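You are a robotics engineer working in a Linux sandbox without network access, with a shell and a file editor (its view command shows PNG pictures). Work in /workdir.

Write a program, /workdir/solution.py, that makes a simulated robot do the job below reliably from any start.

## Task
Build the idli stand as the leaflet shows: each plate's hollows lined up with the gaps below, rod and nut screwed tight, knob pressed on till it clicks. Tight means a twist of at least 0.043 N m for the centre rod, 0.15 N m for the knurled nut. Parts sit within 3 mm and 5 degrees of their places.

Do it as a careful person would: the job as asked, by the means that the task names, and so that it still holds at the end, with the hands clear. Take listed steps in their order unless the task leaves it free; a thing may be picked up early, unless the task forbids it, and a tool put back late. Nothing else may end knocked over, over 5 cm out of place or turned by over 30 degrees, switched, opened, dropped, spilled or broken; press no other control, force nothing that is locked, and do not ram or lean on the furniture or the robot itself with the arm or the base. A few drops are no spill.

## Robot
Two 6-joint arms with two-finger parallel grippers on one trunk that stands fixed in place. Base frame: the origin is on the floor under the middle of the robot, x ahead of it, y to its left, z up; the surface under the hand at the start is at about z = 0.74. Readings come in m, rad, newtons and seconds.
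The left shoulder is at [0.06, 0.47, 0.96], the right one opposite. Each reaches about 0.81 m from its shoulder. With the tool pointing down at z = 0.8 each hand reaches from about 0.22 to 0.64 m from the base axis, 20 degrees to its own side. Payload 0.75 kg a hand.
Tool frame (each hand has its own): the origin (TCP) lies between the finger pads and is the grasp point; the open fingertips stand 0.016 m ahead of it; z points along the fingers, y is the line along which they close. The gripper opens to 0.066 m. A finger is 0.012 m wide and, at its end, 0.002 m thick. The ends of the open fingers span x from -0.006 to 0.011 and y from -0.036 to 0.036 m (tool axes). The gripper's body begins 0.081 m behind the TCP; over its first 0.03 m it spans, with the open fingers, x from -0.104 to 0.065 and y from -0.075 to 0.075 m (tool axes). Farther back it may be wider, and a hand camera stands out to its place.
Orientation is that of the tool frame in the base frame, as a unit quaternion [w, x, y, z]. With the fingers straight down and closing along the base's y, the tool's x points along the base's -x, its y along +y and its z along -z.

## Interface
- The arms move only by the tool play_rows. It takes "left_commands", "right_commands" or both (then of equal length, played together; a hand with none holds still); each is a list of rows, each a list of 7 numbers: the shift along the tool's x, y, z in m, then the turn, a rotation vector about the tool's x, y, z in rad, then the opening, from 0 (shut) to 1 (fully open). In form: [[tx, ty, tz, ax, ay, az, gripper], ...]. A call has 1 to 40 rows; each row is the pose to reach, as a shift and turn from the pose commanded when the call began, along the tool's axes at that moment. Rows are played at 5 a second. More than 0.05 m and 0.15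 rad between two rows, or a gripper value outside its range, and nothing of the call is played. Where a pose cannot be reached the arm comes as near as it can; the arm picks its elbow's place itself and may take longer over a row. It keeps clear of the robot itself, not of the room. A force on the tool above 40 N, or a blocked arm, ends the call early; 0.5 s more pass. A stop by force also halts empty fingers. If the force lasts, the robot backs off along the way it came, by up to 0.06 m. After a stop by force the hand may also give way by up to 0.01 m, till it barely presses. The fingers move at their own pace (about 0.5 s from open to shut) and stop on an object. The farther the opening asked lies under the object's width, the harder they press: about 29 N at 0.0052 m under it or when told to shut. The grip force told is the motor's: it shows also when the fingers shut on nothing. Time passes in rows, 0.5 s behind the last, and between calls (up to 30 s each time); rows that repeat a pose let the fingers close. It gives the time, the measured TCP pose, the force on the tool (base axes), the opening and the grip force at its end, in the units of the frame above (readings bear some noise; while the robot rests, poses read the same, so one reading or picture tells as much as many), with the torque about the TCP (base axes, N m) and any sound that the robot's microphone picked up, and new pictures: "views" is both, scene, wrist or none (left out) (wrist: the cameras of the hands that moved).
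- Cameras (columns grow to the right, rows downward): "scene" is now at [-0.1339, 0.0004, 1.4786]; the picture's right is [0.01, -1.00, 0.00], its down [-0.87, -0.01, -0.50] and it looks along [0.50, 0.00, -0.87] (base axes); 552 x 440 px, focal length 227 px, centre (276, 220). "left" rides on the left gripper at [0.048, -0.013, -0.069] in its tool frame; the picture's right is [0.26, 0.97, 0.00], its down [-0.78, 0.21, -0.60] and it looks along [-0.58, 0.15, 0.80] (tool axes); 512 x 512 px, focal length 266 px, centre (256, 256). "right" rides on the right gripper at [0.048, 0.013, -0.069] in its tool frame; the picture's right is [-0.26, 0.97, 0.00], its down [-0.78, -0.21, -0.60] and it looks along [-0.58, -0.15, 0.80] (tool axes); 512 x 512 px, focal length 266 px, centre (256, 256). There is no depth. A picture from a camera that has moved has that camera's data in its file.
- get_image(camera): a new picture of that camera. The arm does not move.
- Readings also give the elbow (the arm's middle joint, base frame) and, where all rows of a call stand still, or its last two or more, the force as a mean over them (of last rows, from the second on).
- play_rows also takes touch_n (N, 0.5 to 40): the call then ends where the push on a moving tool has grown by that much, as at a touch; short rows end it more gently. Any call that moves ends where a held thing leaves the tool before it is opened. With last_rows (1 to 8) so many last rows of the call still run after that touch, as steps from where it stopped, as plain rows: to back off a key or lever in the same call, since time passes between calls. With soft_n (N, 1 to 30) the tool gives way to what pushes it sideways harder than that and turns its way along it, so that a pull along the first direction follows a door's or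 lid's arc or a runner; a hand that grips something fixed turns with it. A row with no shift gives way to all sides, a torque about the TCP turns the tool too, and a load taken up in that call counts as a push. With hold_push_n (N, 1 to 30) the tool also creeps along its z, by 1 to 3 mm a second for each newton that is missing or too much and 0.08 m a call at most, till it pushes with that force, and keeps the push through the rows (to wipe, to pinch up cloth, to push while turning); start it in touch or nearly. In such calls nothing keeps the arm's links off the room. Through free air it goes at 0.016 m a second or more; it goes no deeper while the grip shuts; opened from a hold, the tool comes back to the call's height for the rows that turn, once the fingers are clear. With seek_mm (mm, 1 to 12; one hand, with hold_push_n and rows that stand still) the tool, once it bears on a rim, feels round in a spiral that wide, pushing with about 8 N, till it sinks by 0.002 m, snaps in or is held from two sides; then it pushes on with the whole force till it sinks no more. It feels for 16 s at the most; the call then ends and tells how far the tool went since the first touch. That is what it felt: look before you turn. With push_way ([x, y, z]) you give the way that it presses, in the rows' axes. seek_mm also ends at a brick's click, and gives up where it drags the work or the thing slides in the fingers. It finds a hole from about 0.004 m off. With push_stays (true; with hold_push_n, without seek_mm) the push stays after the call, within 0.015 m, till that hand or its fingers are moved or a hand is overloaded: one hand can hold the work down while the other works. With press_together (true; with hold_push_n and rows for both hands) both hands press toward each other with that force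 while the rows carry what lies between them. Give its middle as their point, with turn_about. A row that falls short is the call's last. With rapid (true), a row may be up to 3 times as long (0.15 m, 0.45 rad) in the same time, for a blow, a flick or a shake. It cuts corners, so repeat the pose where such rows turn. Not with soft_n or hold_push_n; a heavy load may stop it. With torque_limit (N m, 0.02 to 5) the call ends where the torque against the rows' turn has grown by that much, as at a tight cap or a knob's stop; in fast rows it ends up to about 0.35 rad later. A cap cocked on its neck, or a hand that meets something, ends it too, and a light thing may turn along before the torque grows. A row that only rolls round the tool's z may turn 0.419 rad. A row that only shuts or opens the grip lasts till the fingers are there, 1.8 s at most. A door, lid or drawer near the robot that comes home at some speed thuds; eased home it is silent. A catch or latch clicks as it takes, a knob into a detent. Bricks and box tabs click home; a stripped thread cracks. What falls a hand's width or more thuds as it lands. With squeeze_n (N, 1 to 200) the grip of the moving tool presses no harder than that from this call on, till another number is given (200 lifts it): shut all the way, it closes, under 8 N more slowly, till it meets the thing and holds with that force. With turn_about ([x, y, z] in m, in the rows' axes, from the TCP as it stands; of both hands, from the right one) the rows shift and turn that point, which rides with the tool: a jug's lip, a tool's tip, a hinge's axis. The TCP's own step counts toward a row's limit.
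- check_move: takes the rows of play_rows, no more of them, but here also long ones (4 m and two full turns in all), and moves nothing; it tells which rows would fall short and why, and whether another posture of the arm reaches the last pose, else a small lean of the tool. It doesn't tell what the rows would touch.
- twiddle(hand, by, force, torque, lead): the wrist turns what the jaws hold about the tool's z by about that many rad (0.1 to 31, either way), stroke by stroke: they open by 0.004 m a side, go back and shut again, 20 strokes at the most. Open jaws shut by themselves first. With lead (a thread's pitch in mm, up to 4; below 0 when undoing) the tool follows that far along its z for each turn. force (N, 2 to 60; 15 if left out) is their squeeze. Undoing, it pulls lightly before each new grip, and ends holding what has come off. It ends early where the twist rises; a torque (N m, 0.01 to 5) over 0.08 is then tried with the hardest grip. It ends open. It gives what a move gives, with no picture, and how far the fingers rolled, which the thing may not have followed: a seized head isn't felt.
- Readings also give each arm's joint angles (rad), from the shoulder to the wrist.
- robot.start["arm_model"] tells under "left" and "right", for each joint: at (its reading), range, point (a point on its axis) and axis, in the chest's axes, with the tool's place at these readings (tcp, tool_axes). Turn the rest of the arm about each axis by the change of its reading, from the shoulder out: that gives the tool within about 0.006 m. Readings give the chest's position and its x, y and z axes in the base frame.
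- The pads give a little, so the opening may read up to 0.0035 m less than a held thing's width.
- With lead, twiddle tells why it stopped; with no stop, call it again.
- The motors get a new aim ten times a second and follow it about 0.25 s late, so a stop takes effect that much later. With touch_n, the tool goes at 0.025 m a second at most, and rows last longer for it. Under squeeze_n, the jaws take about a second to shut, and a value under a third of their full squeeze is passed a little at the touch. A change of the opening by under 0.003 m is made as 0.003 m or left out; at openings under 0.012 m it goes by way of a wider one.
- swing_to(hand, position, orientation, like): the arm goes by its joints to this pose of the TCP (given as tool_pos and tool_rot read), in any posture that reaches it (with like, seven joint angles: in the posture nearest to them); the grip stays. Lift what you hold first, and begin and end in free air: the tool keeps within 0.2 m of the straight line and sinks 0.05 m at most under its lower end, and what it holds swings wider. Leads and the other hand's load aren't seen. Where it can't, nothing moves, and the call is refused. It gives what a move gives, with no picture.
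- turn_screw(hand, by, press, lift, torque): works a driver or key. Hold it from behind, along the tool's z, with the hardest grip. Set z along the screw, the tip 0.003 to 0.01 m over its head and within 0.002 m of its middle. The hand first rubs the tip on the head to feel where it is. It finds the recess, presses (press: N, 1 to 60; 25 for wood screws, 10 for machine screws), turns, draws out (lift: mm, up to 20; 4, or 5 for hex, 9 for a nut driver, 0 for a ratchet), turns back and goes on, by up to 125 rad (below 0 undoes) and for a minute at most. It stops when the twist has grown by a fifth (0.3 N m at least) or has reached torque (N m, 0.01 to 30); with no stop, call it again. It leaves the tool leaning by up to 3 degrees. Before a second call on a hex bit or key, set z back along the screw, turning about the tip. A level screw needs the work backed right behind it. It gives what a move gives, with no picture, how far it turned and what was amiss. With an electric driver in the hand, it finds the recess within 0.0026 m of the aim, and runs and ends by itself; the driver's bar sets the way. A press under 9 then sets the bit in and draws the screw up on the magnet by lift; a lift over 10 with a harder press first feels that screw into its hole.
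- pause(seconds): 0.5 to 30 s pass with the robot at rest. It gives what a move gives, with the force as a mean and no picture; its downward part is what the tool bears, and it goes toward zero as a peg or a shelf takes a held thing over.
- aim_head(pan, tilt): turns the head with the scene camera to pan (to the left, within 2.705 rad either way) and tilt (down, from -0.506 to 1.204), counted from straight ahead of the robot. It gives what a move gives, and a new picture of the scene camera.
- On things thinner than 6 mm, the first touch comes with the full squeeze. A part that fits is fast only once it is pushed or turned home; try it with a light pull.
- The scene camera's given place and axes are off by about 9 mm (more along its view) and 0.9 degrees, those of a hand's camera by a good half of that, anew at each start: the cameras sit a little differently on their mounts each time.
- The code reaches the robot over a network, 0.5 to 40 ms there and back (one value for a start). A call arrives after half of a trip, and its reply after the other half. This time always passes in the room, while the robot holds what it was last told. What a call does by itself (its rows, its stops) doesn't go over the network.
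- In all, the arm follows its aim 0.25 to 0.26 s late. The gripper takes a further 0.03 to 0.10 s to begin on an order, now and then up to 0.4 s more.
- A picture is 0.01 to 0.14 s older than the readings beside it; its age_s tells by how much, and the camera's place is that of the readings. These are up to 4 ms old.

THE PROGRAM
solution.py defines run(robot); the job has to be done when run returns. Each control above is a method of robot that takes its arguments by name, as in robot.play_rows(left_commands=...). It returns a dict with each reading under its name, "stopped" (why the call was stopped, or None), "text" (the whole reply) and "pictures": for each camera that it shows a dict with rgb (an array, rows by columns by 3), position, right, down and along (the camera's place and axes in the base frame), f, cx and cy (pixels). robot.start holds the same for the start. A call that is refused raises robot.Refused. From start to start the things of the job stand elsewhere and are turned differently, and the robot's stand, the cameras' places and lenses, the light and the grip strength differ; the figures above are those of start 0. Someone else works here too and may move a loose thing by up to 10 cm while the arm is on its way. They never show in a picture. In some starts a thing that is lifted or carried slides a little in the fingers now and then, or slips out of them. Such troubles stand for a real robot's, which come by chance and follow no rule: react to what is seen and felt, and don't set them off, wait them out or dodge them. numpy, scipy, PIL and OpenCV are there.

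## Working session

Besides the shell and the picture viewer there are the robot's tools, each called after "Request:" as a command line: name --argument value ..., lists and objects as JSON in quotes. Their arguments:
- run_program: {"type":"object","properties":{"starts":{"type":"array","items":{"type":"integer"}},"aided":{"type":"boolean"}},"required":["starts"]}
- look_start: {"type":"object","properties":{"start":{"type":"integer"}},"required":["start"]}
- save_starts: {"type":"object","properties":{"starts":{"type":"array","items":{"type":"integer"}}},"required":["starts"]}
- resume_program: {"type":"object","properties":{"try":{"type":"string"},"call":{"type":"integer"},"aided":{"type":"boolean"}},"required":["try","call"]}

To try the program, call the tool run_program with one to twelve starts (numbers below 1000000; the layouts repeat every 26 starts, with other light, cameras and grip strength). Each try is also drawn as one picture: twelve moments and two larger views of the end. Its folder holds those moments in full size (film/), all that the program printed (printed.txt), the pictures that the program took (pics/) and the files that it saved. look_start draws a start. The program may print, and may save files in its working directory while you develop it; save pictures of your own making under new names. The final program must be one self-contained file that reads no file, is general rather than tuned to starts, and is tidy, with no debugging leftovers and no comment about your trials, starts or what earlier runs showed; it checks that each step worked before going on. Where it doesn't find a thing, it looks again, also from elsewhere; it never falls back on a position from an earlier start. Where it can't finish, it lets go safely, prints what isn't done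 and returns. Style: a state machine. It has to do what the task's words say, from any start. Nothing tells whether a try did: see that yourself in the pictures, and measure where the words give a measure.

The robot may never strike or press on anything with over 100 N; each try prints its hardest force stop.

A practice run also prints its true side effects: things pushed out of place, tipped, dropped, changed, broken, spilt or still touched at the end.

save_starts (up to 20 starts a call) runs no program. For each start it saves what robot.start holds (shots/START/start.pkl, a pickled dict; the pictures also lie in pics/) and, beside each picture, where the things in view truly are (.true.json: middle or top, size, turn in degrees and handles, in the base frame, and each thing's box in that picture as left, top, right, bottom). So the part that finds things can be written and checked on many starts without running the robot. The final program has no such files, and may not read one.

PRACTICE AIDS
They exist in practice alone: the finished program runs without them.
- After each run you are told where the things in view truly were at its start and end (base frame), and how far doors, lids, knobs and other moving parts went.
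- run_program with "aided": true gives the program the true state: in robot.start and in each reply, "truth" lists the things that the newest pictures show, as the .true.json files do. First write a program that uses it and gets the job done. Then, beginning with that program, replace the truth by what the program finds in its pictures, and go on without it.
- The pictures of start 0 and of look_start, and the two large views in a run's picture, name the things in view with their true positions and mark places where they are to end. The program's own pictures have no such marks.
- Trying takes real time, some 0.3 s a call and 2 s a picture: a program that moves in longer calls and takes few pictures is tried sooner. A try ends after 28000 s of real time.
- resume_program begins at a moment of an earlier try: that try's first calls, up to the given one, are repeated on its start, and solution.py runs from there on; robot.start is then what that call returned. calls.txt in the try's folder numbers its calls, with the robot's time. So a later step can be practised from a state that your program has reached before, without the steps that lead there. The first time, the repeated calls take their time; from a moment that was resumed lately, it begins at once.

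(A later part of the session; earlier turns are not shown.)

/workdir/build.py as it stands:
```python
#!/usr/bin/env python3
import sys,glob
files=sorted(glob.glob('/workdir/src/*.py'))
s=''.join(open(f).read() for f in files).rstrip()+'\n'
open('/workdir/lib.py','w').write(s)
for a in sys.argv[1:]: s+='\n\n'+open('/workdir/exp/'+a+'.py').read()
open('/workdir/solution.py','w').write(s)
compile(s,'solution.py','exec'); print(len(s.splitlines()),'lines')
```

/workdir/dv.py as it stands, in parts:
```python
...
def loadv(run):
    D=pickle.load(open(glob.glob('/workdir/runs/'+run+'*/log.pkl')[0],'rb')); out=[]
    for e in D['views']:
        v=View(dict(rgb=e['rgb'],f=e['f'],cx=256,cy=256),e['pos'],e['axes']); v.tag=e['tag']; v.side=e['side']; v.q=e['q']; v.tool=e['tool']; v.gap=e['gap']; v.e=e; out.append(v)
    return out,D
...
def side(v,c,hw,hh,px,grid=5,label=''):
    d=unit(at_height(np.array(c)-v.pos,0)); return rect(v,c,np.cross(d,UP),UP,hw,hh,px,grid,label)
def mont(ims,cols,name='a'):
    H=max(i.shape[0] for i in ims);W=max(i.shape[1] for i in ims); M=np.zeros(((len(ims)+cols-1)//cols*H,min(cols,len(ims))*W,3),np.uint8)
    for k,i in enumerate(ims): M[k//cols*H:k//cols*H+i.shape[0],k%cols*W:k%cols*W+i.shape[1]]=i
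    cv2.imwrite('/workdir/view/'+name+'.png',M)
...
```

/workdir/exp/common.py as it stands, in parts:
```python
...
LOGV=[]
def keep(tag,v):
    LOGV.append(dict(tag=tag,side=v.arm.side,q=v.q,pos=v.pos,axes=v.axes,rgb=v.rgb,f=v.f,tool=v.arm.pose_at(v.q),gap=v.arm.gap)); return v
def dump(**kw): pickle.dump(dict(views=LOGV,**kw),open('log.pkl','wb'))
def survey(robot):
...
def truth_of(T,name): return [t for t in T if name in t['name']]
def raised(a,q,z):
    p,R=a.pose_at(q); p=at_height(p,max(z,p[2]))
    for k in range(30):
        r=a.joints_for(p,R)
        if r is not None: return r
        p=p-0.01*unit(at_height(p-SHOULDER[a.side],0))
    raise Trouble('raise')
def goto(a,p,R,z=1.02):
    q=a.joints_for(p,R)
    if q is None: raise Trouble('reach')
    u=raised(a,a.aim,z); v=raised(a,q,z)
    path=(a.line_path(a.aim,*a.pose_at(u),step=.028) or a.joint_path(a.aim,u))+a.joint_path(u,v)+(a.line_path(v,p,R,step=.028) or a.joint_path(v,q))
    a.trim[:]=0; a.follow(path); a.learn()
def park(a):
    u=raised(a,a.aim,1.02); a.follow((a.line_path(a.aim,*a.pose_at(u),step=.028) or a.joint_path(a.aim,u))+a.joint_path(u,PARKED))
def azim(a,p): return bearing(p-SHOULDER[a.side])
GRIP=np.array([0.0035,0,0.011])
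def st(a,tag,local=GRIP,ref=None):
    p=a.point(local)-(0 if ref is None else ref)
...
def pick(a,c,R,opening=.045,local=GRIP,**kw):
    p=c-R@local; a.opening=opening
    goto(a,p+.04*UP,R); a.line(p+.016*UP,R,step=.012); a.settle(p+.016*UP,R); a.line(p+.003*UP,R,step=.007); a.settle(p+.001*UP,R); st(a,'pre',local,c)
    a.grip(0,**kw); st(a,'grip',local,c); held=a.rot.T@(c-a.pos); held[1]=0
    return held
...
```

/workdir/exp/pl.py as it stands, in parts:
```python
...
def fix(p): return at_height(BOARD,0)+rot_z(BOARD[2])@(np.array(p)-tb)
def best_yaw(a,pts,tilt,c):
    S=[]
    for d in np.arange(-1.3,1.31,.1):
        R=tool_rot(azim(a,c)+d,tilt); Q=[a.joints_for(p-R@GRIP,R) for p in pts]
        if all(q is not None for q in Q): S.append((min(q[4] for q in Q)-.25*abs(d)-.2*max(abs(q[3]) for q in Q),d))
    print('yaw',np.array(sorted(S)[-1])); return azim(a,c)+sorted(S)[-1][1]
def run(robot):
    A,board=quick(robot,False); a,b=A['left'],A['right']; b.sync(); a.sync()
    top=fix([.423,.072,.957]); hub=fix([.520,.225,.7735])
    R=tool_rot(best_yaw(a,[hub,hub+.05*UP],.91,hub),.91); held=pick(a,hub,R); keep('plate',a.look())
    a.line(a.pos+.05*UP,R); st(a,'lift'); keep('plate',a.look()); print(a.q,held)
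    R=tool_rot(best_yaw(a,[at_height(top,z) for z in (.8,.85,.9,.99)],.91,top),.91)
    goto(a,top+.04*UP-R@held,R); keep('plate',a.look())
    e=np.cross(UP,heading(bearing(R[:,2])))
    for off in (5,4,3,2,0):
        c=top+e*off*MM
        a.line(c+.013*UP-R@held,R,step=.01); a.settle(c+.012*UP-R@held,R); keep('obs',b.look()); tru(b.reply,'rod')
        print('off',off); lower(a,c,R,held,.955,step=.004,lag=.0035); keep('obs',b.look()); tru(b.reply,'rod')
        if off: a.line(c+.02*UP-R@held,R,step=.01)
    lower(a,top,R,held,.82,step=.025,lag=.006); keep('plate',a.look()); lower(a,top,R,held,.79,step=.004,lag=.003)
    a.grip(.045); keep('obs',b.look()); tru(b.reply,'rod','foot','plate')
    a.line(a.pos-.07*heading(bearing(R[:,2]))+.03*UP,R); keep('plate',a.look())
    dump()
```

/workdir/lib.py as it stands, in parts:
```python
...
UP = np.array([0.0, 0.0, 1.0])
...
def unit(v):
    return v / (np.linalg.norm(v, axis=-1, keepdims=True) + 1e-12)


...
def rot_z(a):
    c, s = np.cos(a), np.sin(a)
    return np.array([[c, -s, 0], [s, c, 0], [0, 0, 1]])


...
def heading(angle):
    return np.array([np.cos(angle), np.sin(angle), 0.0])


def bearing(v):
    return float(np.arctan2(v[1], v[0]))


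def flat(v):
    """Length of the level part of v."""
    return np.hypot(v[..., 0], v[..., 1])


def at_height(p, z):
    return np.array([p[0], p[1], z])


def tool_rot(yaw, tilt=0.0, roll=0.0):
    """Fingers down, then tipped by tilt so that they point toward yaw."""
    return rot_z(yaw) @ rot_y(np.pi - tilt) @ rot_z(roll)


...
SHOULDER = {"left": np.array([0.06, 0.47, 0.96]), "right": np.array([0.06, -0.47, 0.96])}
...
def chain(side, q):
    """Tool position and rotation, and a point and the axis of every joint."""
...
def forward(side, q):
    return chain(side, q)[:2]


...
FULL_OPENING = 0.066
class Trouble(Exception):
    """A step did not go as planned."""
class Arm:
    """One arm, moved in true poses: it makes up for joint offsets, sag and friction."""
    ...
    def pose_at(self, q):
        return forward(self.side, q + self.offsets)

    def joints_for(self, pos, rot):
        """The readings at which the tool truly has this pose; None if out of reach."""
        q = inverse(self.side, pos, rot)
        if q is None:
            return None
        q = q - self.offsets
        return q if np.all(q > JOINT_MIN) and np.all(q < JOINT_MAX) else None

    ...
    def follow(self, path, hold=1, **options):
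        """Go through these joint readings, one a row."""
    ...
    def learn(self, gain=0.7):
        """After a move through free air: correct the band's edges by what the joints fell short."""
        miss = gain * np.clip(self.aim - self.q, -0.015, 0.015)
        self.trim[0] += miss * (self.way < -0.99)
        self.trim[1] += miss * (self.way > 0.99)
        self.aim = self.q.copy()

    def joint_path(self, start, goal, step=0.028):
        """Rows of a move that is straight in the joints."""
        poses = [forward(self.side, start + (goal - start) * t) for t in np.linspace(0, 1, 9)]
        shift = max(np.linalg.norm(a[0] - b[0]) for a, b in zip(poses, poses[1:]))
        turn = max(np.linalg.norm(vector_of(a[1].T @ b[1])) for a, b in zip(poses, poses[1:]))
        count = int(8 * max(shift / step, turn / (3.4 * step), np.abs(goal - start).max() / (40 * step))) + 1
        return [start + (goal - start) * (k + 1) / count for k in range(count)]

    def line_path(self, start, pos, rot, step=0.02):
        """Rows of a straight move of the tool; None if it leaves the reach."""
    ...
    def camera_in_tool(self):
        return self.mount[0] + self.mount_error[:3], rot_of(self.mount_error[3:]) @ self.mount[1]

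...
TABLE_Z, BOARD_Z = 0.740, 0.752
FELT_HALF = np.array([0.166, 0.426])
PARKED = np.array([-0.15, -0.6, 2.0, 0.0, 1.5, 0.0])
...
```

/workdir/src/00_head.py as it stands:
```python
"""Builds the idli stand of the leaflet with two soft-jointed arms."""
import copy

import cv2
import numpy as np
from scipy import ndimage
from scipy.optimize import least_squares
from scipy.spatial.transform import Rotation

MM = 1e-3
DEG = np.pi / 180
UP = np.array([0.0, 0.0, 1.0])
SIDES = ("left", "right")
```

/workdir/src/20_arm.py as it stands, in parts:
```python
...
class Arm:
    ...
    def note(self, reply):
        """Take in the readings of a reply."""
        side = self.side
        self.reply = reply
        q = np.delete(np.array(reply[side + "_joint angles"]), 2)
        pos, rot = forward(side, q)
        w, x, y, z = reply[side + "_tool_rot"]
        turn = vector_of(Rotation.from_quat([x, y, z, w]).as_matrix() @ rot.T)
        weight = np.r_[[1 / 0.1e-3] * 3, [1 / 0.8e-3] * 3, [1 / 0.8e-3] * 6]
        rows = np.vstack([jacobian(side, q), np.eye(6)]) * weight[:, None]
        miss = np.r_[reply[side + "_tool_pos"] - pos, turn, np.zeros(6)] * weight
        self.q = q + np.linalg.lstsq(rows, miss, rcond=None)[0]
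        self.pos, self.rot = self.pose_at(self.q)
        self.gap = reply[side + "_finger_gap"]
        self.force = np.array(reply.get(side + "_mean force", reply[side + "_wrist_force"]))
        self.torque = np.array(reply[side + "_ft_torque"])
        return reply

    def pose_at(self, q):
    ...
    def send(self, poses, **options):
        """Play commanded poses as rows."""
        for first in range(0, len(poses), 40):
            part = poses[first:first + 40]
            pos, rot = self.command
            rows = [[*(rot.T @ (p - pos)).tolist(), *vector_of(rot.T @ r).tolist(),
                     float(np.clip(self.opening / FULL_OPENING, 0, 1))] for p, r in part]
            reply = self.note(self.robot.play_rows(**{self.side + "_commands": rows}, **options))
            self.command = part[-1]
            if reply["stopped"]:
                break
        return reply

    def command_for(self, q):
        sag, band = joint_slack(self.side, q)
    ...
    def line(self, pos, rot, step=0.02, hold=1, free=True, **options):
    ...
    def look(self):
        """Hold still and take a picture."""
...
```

View /workdir/view/a.png

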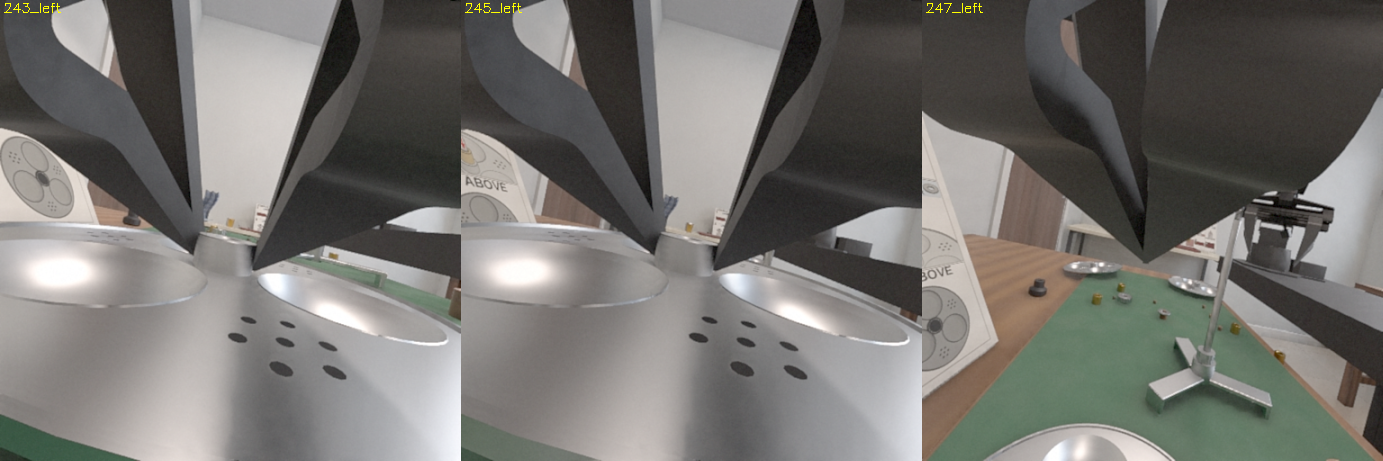

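```bash
cd /workdir && python3 - <<'E'
s=open('src/20_arm.py').read()
s=s.replace('''            if reply["stopped"]:
                break
''','''            if reply["stopped"]:
                self.command, self.aim = forward(self.side, self.q), self.q.copy()
                self.way[:] = 0
                break
''')
s=s.replace('''        if reply["stopped"]:
            print("STOP", reply["stopped"])
        return reply
''','''        return reply
''')
open('src/20_arm.py','w').write(s)
s=open('exp/pl.py').read()
s=s.replace("    goto(a,top+.04*UP-R@held,R); keep('plate',a.look())\n","""    goto(a,top+.04*UP-R@held,R); keep('plate',a.look())
    for k in range(3):
        if a.gap>.015: break
        a.line(at_height(a.pos,.98),a.rot); park(a); r=robot.get_image(camera='scene'); t=min(truth_of(r['truth'],'plate'),key=lambda t:flat(np.array(t['centre'])-hub)); print(t)
        hub=fix(at_height(t['centre'],.7735)); R1=tool_rot(best_yaw(a,[hub,hub+.05*UP],.91,hub),.91); held=pick(a,hub,R1)
        goto(a,top+.04*UP-R@held,R)
""")
open('exp/pl.py','w').write(s)
E
./build.py common cal pl
```

```text
616 lines
```

Request:
resume_program --try "019_start16" --call 196 --aided true

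```text
start 16: the program ran to its end; ended at 362 s after 95 calls; force stops 0; side effects: none; picture: runs/021_start16/film.png
truly, at the start (base frame, m): three-legged stand foot middle [0.528, 0.029, 0.766], turned 24.0 degrees; idli plate middle [0.531, 0.4, 0.764], turned -80.0 degrees; spacer sleeve middle [0.312, 0.193, 0.759], turned -59.0 degrees; idli plate middle [0.359, 0.395, 0.764], turned -15.0 degrees; spacer sleeve middle [0.264, -0.032, 0.747], turned 2.0 degrees; idli plate middle [0.52, 0.225, 0.764], turned -50.0 degrees; spacer sleeve middle [0.526, -0.183, 0.759], turned 69.0 degrees; idli plate middle [0.606, -0.302, 0.762], turned -94.0 degrees; spacer sleeve middle [0.562, -0.093, 0.759], turned 92.0 degrees; idli plate middle [0.334, -0.31, 0.764], turned -177.0 degrees; spacer sleeve middle [0.317, -0.082, 0.759], turned 96.0 degrees; wide washer middle [0.445, -0.085, 0.763], turned -90.0 degrees; centre rod middle [0.345, 0.175, 0.845], turned -90.0 degrees; knurled nut middle [0.515, -0.124, 0.758], turned 71.0 degrees; black lifting knob middle [0.667, -0.111, 0.753], turned 144.0 degrees; green work board middle [0.445, 0.05, 0.755], turned -90.0 degrees
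truly, at the end (base frame, m): three-legged stand foot middle [0.423, 0.059, 0.766], turned 8.0 degrees; idli plate middle [0.531, 0.4, 0.764], turned -80.0 degrees; spacer sleeve middle [0.312, 0.193, 0.759], turned -59.0 degrees; idli plate middle [0.359, 0.395, 0.764], turned -15.0 degrees; spacer sleeve middle [0.264, -0.032, 0.747], turned 2.0 degrees; idli plate middle [0.421, 0.072, 0.791], turned -72.0 degrees; spacer sleeve middle [0.526, -0.183, 0.759], turned 69.0 degrees; idli plate middle [0.605, -0.302, 0.762], turned -94.0 degrees; spacer sleeve middle [0.562, -0.093, 0.759], turned 92.0 degrees; idli plate middle [0.334, -0.31, 0.764], turned -177.0 degrees; spacer sleeve middle [0.317, -0.082, 0.759], turned 96.0 degrees; wide washer middle [0.445, -0.085, 0.763], turned -90.0 degrees; centre rod middle [0.421, 0.072, 0.865], turned -108.0 degrees; knurled nut middle [0.515, -0.124, 0.758], turned 71.0 degrees; black lifting knob middle [0.667, -0.111, 0.753], turned 144.0 degrees; green work board middle [0.445, 0.05, 0.755], turned -90.0 degrees
-1.3  2.4] T [ 0.06  0.1  -0.15] gap 21.1 fg 31.4 []
 314.6 low        [0.9  1.37 1.68] F [ 1.1 -0.6  3.2] T [ 0.12  0.1  -0.18] gap 21.1 fg 31.3 []
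 315.5 low        [0.3  0.96 3.55] F [0.9 0.2 4.3] T [ 0.11 -0.01 -0.08] gap 21.1 fg 31.0 []
    T ntre rod [423.  72. 865.] -108.0 0 [0.772, 0.957]
    T ntre rod [423.  72. 865.] -108.0 0 [0.772, 0.957]
off 2
 327.7 low        [-0.05  1.01 -0.35] F [-7.4  3.2 -1.4] T [ 0.05 -0.23  0.13] gap 21.1 fg 30.4 []
 328.8 low        [1.07 0.48 1.98] F [-1.8  1.8  1.9] T [ 0.1   0.09 -0.18] gap 21.1 fg 31.4 []
 329.9 low        [1.79 0.25 2.24] F [ 1.4 -1.4  2.2] T [ 0.12  0.07 -0.17] gap 21.1 fg 31.2 []
 331.0 low        [ 1.35 -0.1   3.22] F [-3.5  1.5  2.5] T [ 0.13  0.01 -0.01] gap 21.1 fg 30.8 []
    T ntre rod [423.  72. 865.] -108.0 0 [0.772, 0.957]
    T ntre rod [423.  72. 865.] -108.0 0 [0.772, 0.957]
off 0
 338.6 low        [ 0.06 -0.23 -1.38] F [ 1.4 -1.1  1.9] T [ 0.14 -0.05 -0.03] gap 21.1 fg 30.8 []
 339.6 low        [-0.13 -0.04 -0.  ] F [ 2.2 -1.1  2.7] T [ 0.17  0.05 -0.16] gap 21.1 fg 30.5 []
 340.5 low        [-0.23 -0.24  0.53] F [ 1.7 -1.8  3.3] T [ 0.15  0.07 -0.17] gap 21.1 fg 31.3 []
 341.4 low        [ 0.72 -0.26  2.81] F [ 2.6 -1.4  4.8] T [ 0.11  0.09 -0.15] gap 21.1 fg 31.7 []
    T ntre rod [423.  72. 865.] -108.0 0 [0.772, 0.957]
 344.1 low        [0.92 0.25 0.82] F [ 2.5 -1.2  3.6] T [ 0.11  0.05 -0.16] gap 21.1 fg 31.4 []
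 346.2 low        [0.6  0.22 0.07] F [-0.8  1.8  1.2] T [ 0.06 -0.01 -0.1 ] gap 21.1 fg 31.3 []
 348.3 low        [ 0.78 -0.15  0.75] F [ 3.1 -2.3  2.8] T [ 0.1   0.07 -0.16] gap 21.1 fg 30.8 []
 350.4 low        [ 1.04 -0.19  1.74] F [ 2.9 -1.6  2.4] T [ 0.07  0.09 -0.2 ] gap 21.1 fg 30.8 []
 352.5 low        [-0.37  0.41 -0.89] F [-2.8  1.8  2.2] T [ 0.06  0.05 -0.21] gap 21.1 fg 30.8 []
 354.7 low        [-0.56  0.82 -1.17] F [-10.2   6.1   2.7] T [ 0.07  0.15 -0.16] gap 21.1 fg 31.3 []
 356.5 low        [ 0.33 -0.68  0.82] F [-0.8  2.9  3.1] T [ 0.15  0.14 -0.26] gap 21.1 fg 31.4 []
 357.4 low        [ 0.58 -0.95  4.75] F [-8.2  6.9  9. ] T [ 0.22 -0.03  0.  ] gap 21.1 fg 31.0 []
    T and foot [423.  59. 766.] 8.0 0 [0.752, 0.78]
    T li plate [531. 400. 764.] -80.0 0 [0.752, 0.776]
    T li plate [359. 395. 764.] -15.0 0 [0.752, 0.776]
    T li plate [421.  72. 791.] -72.0 2 [0.775, 0.808]
    T li plate [ 605. -302.  762.] -94.0 11 [0.736, 0.788]
    T li plate [ 334. -310.  764.] -177.0 0 [0.752, 0.776]
    T ntre rod [421.  72. 865.] -108.0 0 [0.772, 0.957]
```

```bash
cd /workdir && head -32 runs/021_start16/printed.txt | cut -c1-62; python3 - <<'E'
from dv import *
V,_=loadv('021'); O=[v for v in V if v.tag=='obs']; print(len(O))
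mont([side(v,[.42,.07,.965],45,30,4) for v in O[:10]],4)
E
```

```text
yaw [ 0.69 -1.3 ]
 271.8 pre        [-0.15  0.4   0.99] F [0.1 0.8 1.8] T [ 0.15
 273.1 grip       [-0.48  0.28  1.07] F [1.65 0.47 2.45] T [ 0
 275.2 lift       [514.72 223.5  821.73] F [12.5 -2.5 -7.5] T 
[ 0.18  0.8   1.38  0.94  1.26 -2.14] [0.   0.   0.01]
yaw [ 0.74 -1.3 ]
    T ntre rod [423.  72. 865.] -108.0 0 [0.772, 0.957]
off 5
 290.9 low        [ 0.69 -2.55  2.37] F [ 4.5 -0.5  5.8] T [ 0
 291.9 low        [ 0.79 -2.76  6.43] F [ 3.2 -0.5  6.1] T [ 0
    T ntre rod [423.  72. 865.] -108.0 0 [0.772, 0.957]
    T ntre rod [423.  72. 865.] -108.0 0 [0.772, 0.957]
off 4
 300.2 low        [-0.24 -0.36  2.74] F [-1.3  0.2  4.9] T [ 0
 301.1 low        [ 0.35 -0.29  1.12] F [ 1.6 -0.5  3.5] T [ 0
 302.2 low        [ 0.45 -0.32  0.54] F [ 1.1 -1.1  3.2] T [ 0
 303.3 low        [ 1.05 -0.22  3.9 ] F [ 5.  -1.1  7.1] T [ 0
    T ntre rod [424.  71. 865.] -108.0 1 [0.772, 0.958]
    T ntre rod [423.  72. 865.] -108.0 0 [0.772, 0.957]
off 3
 312.8 low        [0.27 0.69 2.24] F [ 1.6 -1.4  3.1] T [ 0.02
 313.7 low        [0.66 1.18 2.8 ] F [ 2.3 -1.3  2.4] T [ 0.06
 314.6 low        [0.9  1.37 1.68] F [ 1.1 -0.6  3.2] T [ 0.12
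 315.5 low        [0.3  0.96 3.55] F [0.9 0.2 4.3] T [ 0.11 -0
    T ntre rod [423.  72. 865.] -108.0 0 [0.772, 0.957]
    T ntre rod [423.  72. 865.] -108.0 0 [0.772, 0.957]
off 2
 327.7 low        [-0.05  1.01 -0.35] F [-7.4  3.2 -1.4] T [ 0
 328.8 low        [1.07 0.48 1.98] F [-1.8  1.8  1.9] T [ 0.1 
 329.9 low        [1.79 0.25 2.24] F [ 1.4 -1.4  2.2] T [ 0.12
 331.0 low        [ 1.35 -0.1   3.22] F [-3.5  1.5  2.5] T [ 0
    T ntre rod [423.  72. 865.] -108.0 0 [0.772, 0.957]
11
```

View /workdir/view/a.png

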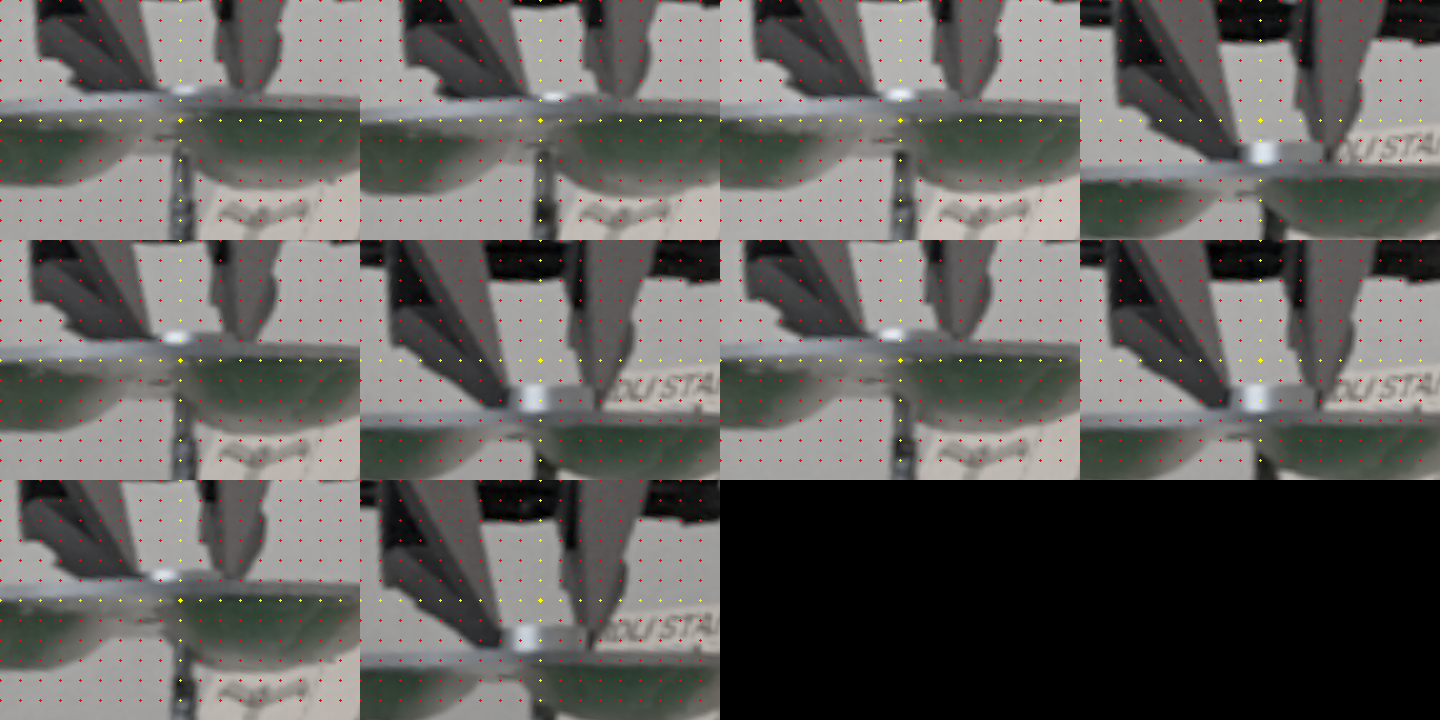

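```bash
cd /workdir
df -h /workdir | tail -1
cat > src/35_parts.py <<'E'
# ------------------------------------------------------------------- parts

@dataclass(frozen=True)
class Kind:
    """A sort of part. Its origin is the middle of the cylinder that the fingers hold."""
    name: str
    radius: float            # of that cylinder
    below: float             # from the origin down to the face that seats on the stand
    above: float             # from the origin up to the top
    rest: float              # height of the origin over what the part stands on
    extent: float            # radius of the whole part
    lift: float              # the fingers hold it this far over the origin
    period: float = 0.0      # turn after which it looks the same; 0 if round
    two_ways: bool = False   # fits either way up


FOOT = Kind("foot", 12 * MM, 22 * MM, 6 * MM, 22 * MM, 70 * MM, 3 * MM, 120 * DEG)
ROD = Kind("rod", 4 * MM, 150 * MM, 35 * MM, 150 * MM, 10 * MM, 0.0)
PLATE = Kind("plate", 11 * MM, 6 * MM, 6 * MM, 18 * MM, 73 * MM, 3 * MM, 120 * DEG)
SLEEVE = Kind("sleeve", 8 * MM, 7.5 * MM, 7.5 * MM, 7.5 * MM, 8 * MM, 2 * MM, two_ways=True)
WASHER = Kind("washer", 11 * MM, 1 * MM, 1 * MM, 11 * MM, 11 * MM, 0.0, two_ways=True)
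NUT = Kind("nut", 14 * MM, 6 * MM, 6 * MM, 6 * MM, 14 * MM, 3 * MM, two_ways=True)
KNOB = Kind("knob", 15 * MM, 20.5 * MM, 6.5 * MM, 20.5 * MM, 15 * MM, 0.0)


class Part:
    """One thing and its pose; the frame's z is its axis, its x points to a leg or a hollow."""

    def __init__(self, kind, pos, rot=None):
        self.kind, self.pos, self.rot = kind, np.array(pos, float), np.eye(3) if rot is None else rot

    @property
    def axis(self):
        return self.rot[:, 2]

    @property
    def yaw(self):
        return bearing(self.rot[:, 0])

    def spheres(self):
        """Spheres (x, y, z, radius) that fill the part, in its own frame."""
        if self.kind is PLATE:
            ring = [[*(r * heading(a)[:2]), -0.008, 0.012] for r, count in ((0.062, 18), (0.035, 9))
                    for a in np.arange(count) * 2 * np.pi / count]
            return np.array(ring + [[0, 0, -0.004, 0.012]])
        if self.kind is FOOT:
            legs = [[*(r * heading(a)[:2]), -0.015, 0.01] for r in (0.03, 0.046, 0.062) for a in np.arange(3) * 120 * DEG]
            return np.array(legs + [[0, 0, -0.005, 0.013]])
        if self.kind is ROD:
            return np.array([[0, 0, z, 0.007] for z in np.linspace(-0.143, 0.03, 13)])
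        return np.array([[0, 0, 0, self.kind.radius + 2 * MM]])

    def columns(self):
        """Upright cylinders (x, y, radius, top) that cover the part."""
        if self.kind is ROD and self.axis[2] > 0.9:
            return np.array([[*self.pos[:2], 0.006, self.pos[2] + ROD.above]])
        spheres = self.spheres()
        centres = self.pos + spheres[:, :3] @ self.rot.T
        rise = 0.3 if self.kind in (PLATE, FOOT) else 1.0
        tops = centres[:, 2] + spheres[:, 3] * np.r_[[rise] * (len(spheres) - 1), 0.9]
        return np.c_[centres[:, :2], spheres[:, 3], tops]


class World:
    """The board and what lies about on it."""

    def __init__(self, board):
        self.board = board
        self.loose = []                      # parts that lie about
        self.built = []                      # parts of the stand, from the foot up
        self.posts = np.zeros((0, 4))        # pegs and the rod's socket, as columns

    def on_board(self, points, margin=0.0):
        local = (points[..., :2] - self.board[:2]) @ rot_z(self.board[2])[:2, :2]
        return np.all(np.abs(local) < FELT_HALF + 4 * MM + margin, axis=-1)

    def floor(self, points, margin=0.0):
        return np.where(self.on_board(points, margin), BOARD_Z, TABLE_Z)

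    def columns(self, ignore=()):
        return np.vstack([self.posts] + [p.columns() for p in self.loose + self.built if p not in ignore])

    def room(self, spheres, columns):
        """The least distance of these spheres from the table, the leaflet and the columns."""
        centres, radii = spheres[:, :3], spheres[:, 3]
        floor = centres[:, 2] - self.floor(centres, 2 * MM)
        leaflet = np.hypot(np.maximum(self.board[0] + LEAFLET_BEHIND - centres[:, 0], 0),
                           np.maximum(centres[:, 2] - LEAFLET_TOP, 0))
        aside = np.maximum(flat(centres[:, None, :2] - columns[:, :2]) - columns[:, 2], 0)
        things = np.hypot(aside, np.maximum(centres[:, 2:] - columns[:, 3], 0)).min(1, initial=1.0)
        return float((np.minimum(np.minimum(floor, leaflet), things) - radii).min())


LEAFLET_BEHIND, LEAFLET_TOP = 0.255, 1.03


E
cat > src/40_route.py <<'E'
# ------------------------------------------------------------------ routes

GRIP = np.array([0.0035, 0.0, 0.011])        # the spot between the fingertips that holds things
HAND_BODY = np.array([[x, y, -0.098, 0.022] for x in (-0.02, 0.007) for y in (-0.058, -0.029, 0, 0.029, 0.058)]
                     + [[-0.088, y, -0.113, 0.023] for y in (-0.008, 0.008)]
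                     + [[-0.062, 0, -0.134, 0.025], [0, 0, -0.125, 0.042], [0, 0, -0.16, 0.042]])
VIEW_RAY = unit(np.array([0.0, -0.45, 1.0]))  # where in the picture the fingers hide least


def arm_spheres(arm, q, opening, load=None):
    """Spheres that fill the forearm, the hand and what it holds."""
    pos, rot, points, _ = chain(arm.side, q + arm.offsets)
    fingers = [[x, sign * (opening / 2 + y), z, r] for sign in (-1, 1) for x, y, z, r in
               ((0.003, 0.002, 0.011, 0.005), (0.001, 0.004, -0.002, 0.009),
                (-0.003, 0.009, -0.022, 0.017), (-0.006, 0.016, -0.05, 0.027))]
    camera = [0.051, arm.mount[0][1], -0.082, 0.02]
    local = np.vstack([fingers, camera, HAND_BODY] + ([] if load is None else [load]))
    forearm = [[*(points[4] + (points[2] - points[4]) * t), 0.045] for t in np.linspace(0, 1, 7)]
    return np.vstack([np.c_[pos + local[:, :3] @ rot.T, local[:, 3]], forearm])


def raised(arm, q, z):
    """The same posture with the tool lifted to z, drawn in as far as reach demands."""
    pos, rot = arm.pose_at(q)
    inward = unit(at_height(SHOULDER[arm.side] - pos, 0))
    for back in np.arange(0, 0.2, 0.015):
        lifted = arm.joints_for(at_height(pos, max(z, pos[2])) + inward * back, rot)
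        if lifted is not None and np.abs(lifted - q)[3:].max() < 1.5:
            return lifted
    lifted = q.copy()
    lifted[1] -= max(z - pos[2], 0) / flat(pos - SHOULDER[arm.side])
    return lifted


def route(arm, world, goal, load=None):
    """Rows that take the arm to these joints clear of everything; None if there are none."""
    columns = world.columns()

    def room(q):
        return world.room(arm_spheres(arm, q, max(arm.opening, arm.gap), load), columns)

    def leg(start, end):
        if np.abs(end - start).max() < 1e-3:
            return []
        straight = arm.line_path(start, *arm.pose_at(end), step=0.028)
        return straight or arm.joint_path(start, end)

    first, last = min(room(arm.aim) - 3 * MM, 0.025), min(room(goal) - 3 * MM, 0.025)
    for z in (0.0, 0.85, 0.9, 0.96, 1.02, 1.08, 1.14, 1.2):
        up, down = raised(arm, arm.aim, z), raised(arm, goal, z)
        across = arm.joint_path(up, down)
        rise, sink = leg(arm.aim, up), leg(down, goal)
        wanted = 0.025 if z or len(across) > 3 else min(first, last)
        if (all(room(q) > wanted for q in across[:-1]) and all(room(q) > first for q in rise)
                and all(room(q) > last for q in sink)):
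            return rise + across + sink
    return None


def travel(arm, world, goal, load=None):
    path = route(arm, world, goal, load)
    if path is None:
        raise Trouble("no clear way for the %s arm" % arm.side)
    arm.trim[:] = 0
    arm.follow(path)
    arm.learn()


def viewpoints(arm, world, target, distance, lowest=35 * DEG):
    """Clear postures that look at the target, each with the direction of its view."""
    place, axes = arm.camera_in_tool()
    outward, columns, found = bearing(target - SHOULDER[arm.side]), world.columns(), []
    for yaw in outward + np.arange(-1.5, 1.51, 0.25):
        for tilt in (-0.15, 0.05, 0.25, 0.45, 0.65):
            rot = tool_rot(yaw, tilt)
            ray = rot @ (VIEW_RAY @ axes)
            q = arm.joints_for(target - ray * distance - rot @ place, rot)
            if (q is not None and -ray[2] > np.sin(lowest)
                    and world.room(arm_spheres(arm, q, FULL_OPENING), columns) > 0.02):
                found.append((q, ray))
    return found


E
sed -i 's/^import copy/import copy\nfrom dataclasses import dataclass/' src/00_head.py
python3 - <<'E'
s=open('/workdir/exp/common.py').read()
s=s.replace("rgb=v.rgb,f=v.f","rgb=None,n=v.n,f=v.f").replace("GRIP=np.array([0.0035,0,0.011])\n","").replace("def raised(","def raised0(").replace("raised(a,","raised0(a,")
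s+='''
_look=Arm.look; NPIC=[0]
def look(self):
    v=_look(self); v.n=NPIC[0]; NPIC[0]+=1; return v
Arm.look=look
'''
open('/workdir/exp/common.py','w').write(s)
s=open('/workdir/dv.py').read()
s=s.replace("    for e in D['views']:\n","""    F=[f for f in sorted(glob.glob(glob.glob('/workdir/runs/'+run+'*/pics')[0]+'/*.png'),key=lambda f:int(f.split('/')[-1].split('_')[0])) if 'scene' not in f and '/000_' not in f]
    for e in D['views']:
        if e['rgb'] is None: e['rgb']=cv2.imread(F[e['n']])[...,::-1].copy(); assert e['side'] in F[e['n']]
""")
open('/workdir/dv.py','w').write(s)
E
cat > exp/collect.py <<'E'
KN={'foot':FOOT,'rod':ROD,'plate':PLATE,'sleeve':SLEEVE,'washer':WASHER,'nut':NUT,'knob':KNOB}
def run(robot):
    A,board,T=survey(robot); W=World(board); TT=[T]
    for t in T:
        for n,k in KN.items():
            if n in t['name']: W.loose.append(Part(k,at_height(t['centre'],t['foot_top_z'][1]-k.above))); W.loose[-1].t=t
    plates=0
    for side,a in A.items():
        for p in sorted(W.loose,key=lambda p:-abs(p.pos[1])):
            if (p.pos[1]>0)!=(side=='left'): continue
            c=at_height(p.pos,min(p.pos[2],.775)); d={PLATE:.23,FOOT:.22,ROD:.3}.get(p.kind,.17)
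            vp=viewpoints(a,W,c,d) or viewpoints(a,W,c,d+.06)
            if not vp: print('no view',p.kind.name,c); continue
            q,ray=min(vp,key=lambda v:3*v[1][2]+.3*np.abs(v[0]-a.aim).max()+.2*abs(v[0][5]))
            try: travel(a,W,q)
            except Trouble as e: print(e,p.kind.name); continue
            keep(p.kind.name,a.look()); LOGV[-1]['t']=p.t; LOGV[-1]['truth']=a.reply['truth']
            if p.kind is ROD: continue
            best=None
            for dy in np.random.permutation(np.arange(-1.2,1.3,.2)):
                R=tool_rot(azim(a,c)+dy,np.random.choice([.6,.91]) if p.kind is not PLATE else .91); q=a.joints_for(c+.05*UP-R@GRIP,R)
                if q is not None and q[4]>.4 and W.room(arm_spheres(a,q,.066),W.columns())>.012: best=q; break
            if best is None: print('no pre',p.kind.name); continue
            try: travel(a,W,best)
            except Trouble as e: print(e,p.kind.name); continue
            keep(p.kind.name+'2',a.look()); LOGV[-1]['t']=p.t; LOGV[-1]['truth']=a.reply['truth']
        travel(a,W,PARKED)
    dump(T=T,board=board,cal={h:(x.offsets,x.mount_error,x.mount) for h,x in A.items()})
E
./build.py common collect
```

```text
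/dev/vda        252G  1.8G   80G   3% /
786 lines
```

Request:
run_program --starts '[35,32,27]' --aided true

```text
start 35: the program ran to its end; ended at 249 s after 97 calls; force stops 0; side effects: none; picture: runs/022_start35/film.png
truly, at the start (base frame, m): three-legged stand foot middle [0.501, -0.016, 0.766], turned -100.0 degrees; idli plate middle [0.583, 0.364, 0.764], turned -80.0 degrees; spacer sleeve middle [0.642, 0.176, 0.759], turned 179.0 degrees; idli plate middle [0.393, 0.365, 0.764], turned -70.0 degrees; spacer sleeve middle [0.388, -0.016, 0.759], turned -44.0 degrees; idli plate middle [0.532, 0.179, 0.764], turned -2.0 degrees; spacer sleeve middle [0.428, 0.222, 0.759], turned 133.0 degrees; idli plate middle [0.648, -0.272, 0.763], turned -65.0 degrees; spacer sleeve middle [0.443, -0.133, 0.759], turned 149.0 degrees; idli plate middle [0.395, -0.398, 0.763], turned -71.0 degrees; spacer sleeve middle [0.31, -0.024, 0.747], turned -143.0 degrees; wide washer middle [0.499, -0.121, 0.763], turned -90.0 degrees; centre rod middle [0.398, 0.138, 0.845], turned -90.0 degrees; knurled nut middle [0.315, -0.189, 0.754], turned 89.0 degrees; black lifting knob middle [0.632, 0.009, 0.765], turned -96.0 degrees; green work board middle [0.499, 0.014, 0.755], turned -90.0 degrees
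truly, at the end (base frame, m): three-legged stand foot middle [0.501, -0.016, 0.766], turned -100.0 degrees; idli plate middle [0.583, 0.364, 0.764], turned -80.0 degrees; idli plate middle [0.393, 0.365, 0.764], turned -70.0 degrees; idli plate middle [0.532, 0.179, 0.764], turned -2.0 degrees; idli plate middle [0.648, -0.272, 0.763], turned -65.0 degrees; idli plate middle [0.395, -0.398, 0.763], turned -71.0 degrees; centre rod middle [0.398, 0.138, 0.845], turned -90.0 degrees; knurled nut middle [0.315, -0.189, 0.754], turned 89.0 degrees; black lifting knob middle [0.632, 0.009, 0.765], turned -96.0 degrees
cal 0.2 [-0.3 -0.2 -0.3 -0.1 -0.3  0.2  0.1  0.2]
board [487.93  32.74   0.  ] [492.56  12.38  -0.11]
left [ 0.95  0.22 -0.36 -2.08  1.57  0.98] [-3.26  1.03  7.32] [-0.29  0.21  0.11]
right [-0.23 -0.23  0.13 -0.1   2.12  0.56] [-8.3  -1.55  4.38] [0.14 0.3  0.13]
no pre knob

start 32: the program ran to its end; ended at 247 s after 97 calls; force stops 0; side effects: none; picture: runs/022_start32/film.png
truly, at the start (base frame, m): three-legged stand foot middle [0.484, -0.063, 0.766], turned -103.0 degrees; idli plate middle [0.541, 0.364, 0.764], turned 84.0 degrees; spacer sleeve middle [0.39, 0.115, 0.759], turned 3.0 degrees; idli plate middle [0.343, 0.357, 0.764], turned 170.0 degrees; spacer sleeve middle [0.288, -0.116, 0.759], turned -154.0 degrees; idli plate middle [0.52, 0.136, 0.764], turned -49.0 degrees; spacer sleeve middle [0.364, 0.161, 0.759], turned 130.0 degrees; idli plate middle [0.609, -0.401, 0.763], turned -15.0 degrees; spacer sleeve middle [0.629, -0.24, 0.747], turned 52.0 degrees; idli plate middle [0.334, -0.365, 0.764], turned -24.0 degrees; spacer sleeve middle [0.342, -0.121, 0.759], turned -25.0 degrees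; wide washer middle [0.449, -0.175, 0.763], turned -89.0 degrees; centre rod middle [0.346, 0.083, 0.845], turned -89.0 degrees; knurled nut middle [0.319, -0.056, 0.758], turned 66.0 degrees; black lifting knob middle [0.665, -0.11, 0.753], turned -57.0 degrees; green work board middle [0.447, -0.04, 0.755], turned -89.0 degrees
truly, at the end (base frame, m): three-legged stand foot middle [0.484, -0.063, 0.766], turned -103.0 degrees; idli plate middle [0.541, 0.364, 0.764], turned 84.0 degrees; spacer sleeve middle [0.39, 0.115, 0.759], turned 3.0 degrees; idli plate middle [0.343, 0.357, 0.764], turned 170.0 degrees; spacer sleeve middle [0.288, -0.116, 0.759], turned -154.0 degrees; idli plate middle [0.52, 0.136, 0.764], turned -49.0 degrees; spacer sleeve middle [0.364, 0.161, 0.759], turned 130.0 degrees; idli plate middle [0.609, -0.401, 0.763], turned -15.0 degrees; spacer sleeve middle [0.629, -0.24, 0.747], turned 52.0 degrees; idli plate middle [0.334, -0.365, 0.764], turned -24.0 degrees; spacer sleeve middle [0.342, -0.121, 0.759], turned -25.0 degrees; wide washer middle [0.449, -0.175, 0.763], turned -89.0 degrees; centre rod middle [0.346, 0.083, 0.845], turned -89.0 degrees; knurled nut middle [0.319, -0.056, 0.758], turned 66.0 degrees; black lifting knob middle [0.665, -0.11, 0.753], turned -57.0 degrees
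cal 0.28 [-0.4  1.5  0.2  1.4  0.1  0.5  0.2  0. ]
board [426.34 -48.91   0.  ] [444.13 -43.52  13.51]
left [-1.39 -0.51  0.53  4.35 -0.03 -0.76] [-2.01  3.97  5.58] [ 0.36 -0.5  -0.11]
right [ 1.88 -0.16  0.63 -6.06 -0.82  1.67] [ 1.76 -1.68  3.4 ] [ 0.47 -0.07  0.45]
no pre knob

start 27: the program ran to its end; ended at 267 s after 99 calls; force stops 0; side effects: none; picture: runs/022_start27/film.png
truly, at the start (base frame, m): three-legged stand foot middle [0.514, 0.028, 0.766], turned 179.0 degrees; idli plate middle [0.529, 0.4, 0.764], turned -80.0 degrees; spacer sleeve middle [0.316, 0.208, 0.759], turned -3.0 degrees; idli plate middle [0.357, 0.394, 0.764], turned -15.0 degrees; spacer sleeve middle [0.301, 0.123, 0.759], turned -98.0 degrees; idli plate middle [0.52, 0.225, 0.764], turned -50.0 degrees; spacer sleeve middle [0.4, -0.172, 0.759], turned 3.0 degrees; idli plate middle [0.568, -0.307, 0.764], turned -109.0 degrees; spacer sleeve middle [0.322, 0.074, 0.759], turned 135.0 degrees; idli plate middle [0.326, -0.38, 0.761], turned -146.0 degrees; spacer sleeve middle [0.338, 0.013, 0.759], turned -91.0 degrees; wide washer middle [0.447, -0.086, 0.763], turned -90.0 degrees; centre rod middle [0.345, 0.174, 0.845], turned -90.0 degrees; knurled nut middle [0.625, -0.114, 0.752], turned -57.0 degrees; black lifting knob middle [0.374, -0.08, 0.765], turned -37.0 degrees; green work board middle [0.446, 0.049, 0.755], turned -90.0 degrees
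truly, at the end (base frame, m): three-legged stand foot middle [0.514, 0.028, 0.766], turned 179.0 degrees; idli plate middle [0.529, 0.4, 0.764], turned -80.0 degrees; spacer sleeve middle [0.316, 0.208, 0.759], turned -3.0 degrees; idli plate middle [0.357, 0.394, 0.764], turned -15.0 degrees; spacer sleeve middle [0.301, 0.123, 0.759], turned -98.0 degrees; idli plate middle [0.52, 0.225, 0.764], turned -50.0 degrees; idli plate middle [0.568, -0.307, 0.764], turned -109.0 degrees; spacer sleeve middle [0.322, 0.074, 0.759], turned 135.0 degrees; idli plate middle [0.326, -0.38, 0.761], turned -146.0 degrees; spacer sleeve middle [0.338, 0.013, 0.759], turned -91.0 degrees; wide washer middle [0.447, -0.086, 0.763], turned -90.0 degrees; centre rod middle [0.345, 0.174, 0.845], turned -90.0 degrees; black lifting knob middle [0.374, -0.08, 0.765], turned -37.0 degrees
cal 0.26 [-0.5 -0.4 -0.6 -0.3  0.1 -0.1 -0.1  0.1]
board [439.57  50.33   0.  ] [440.92  43.77  -0.16]
left [-0.2  -0.27 -0.14  2.61  1.28 -5.89] [ 0.75  2.24 -5.63] [ 0.05 -0.16 -0.13]
right [-0. -0. -0. -0.  0. -0.] [ 2.9   0.28 -4.15] [-0.02 -0.01 -0.16]
```

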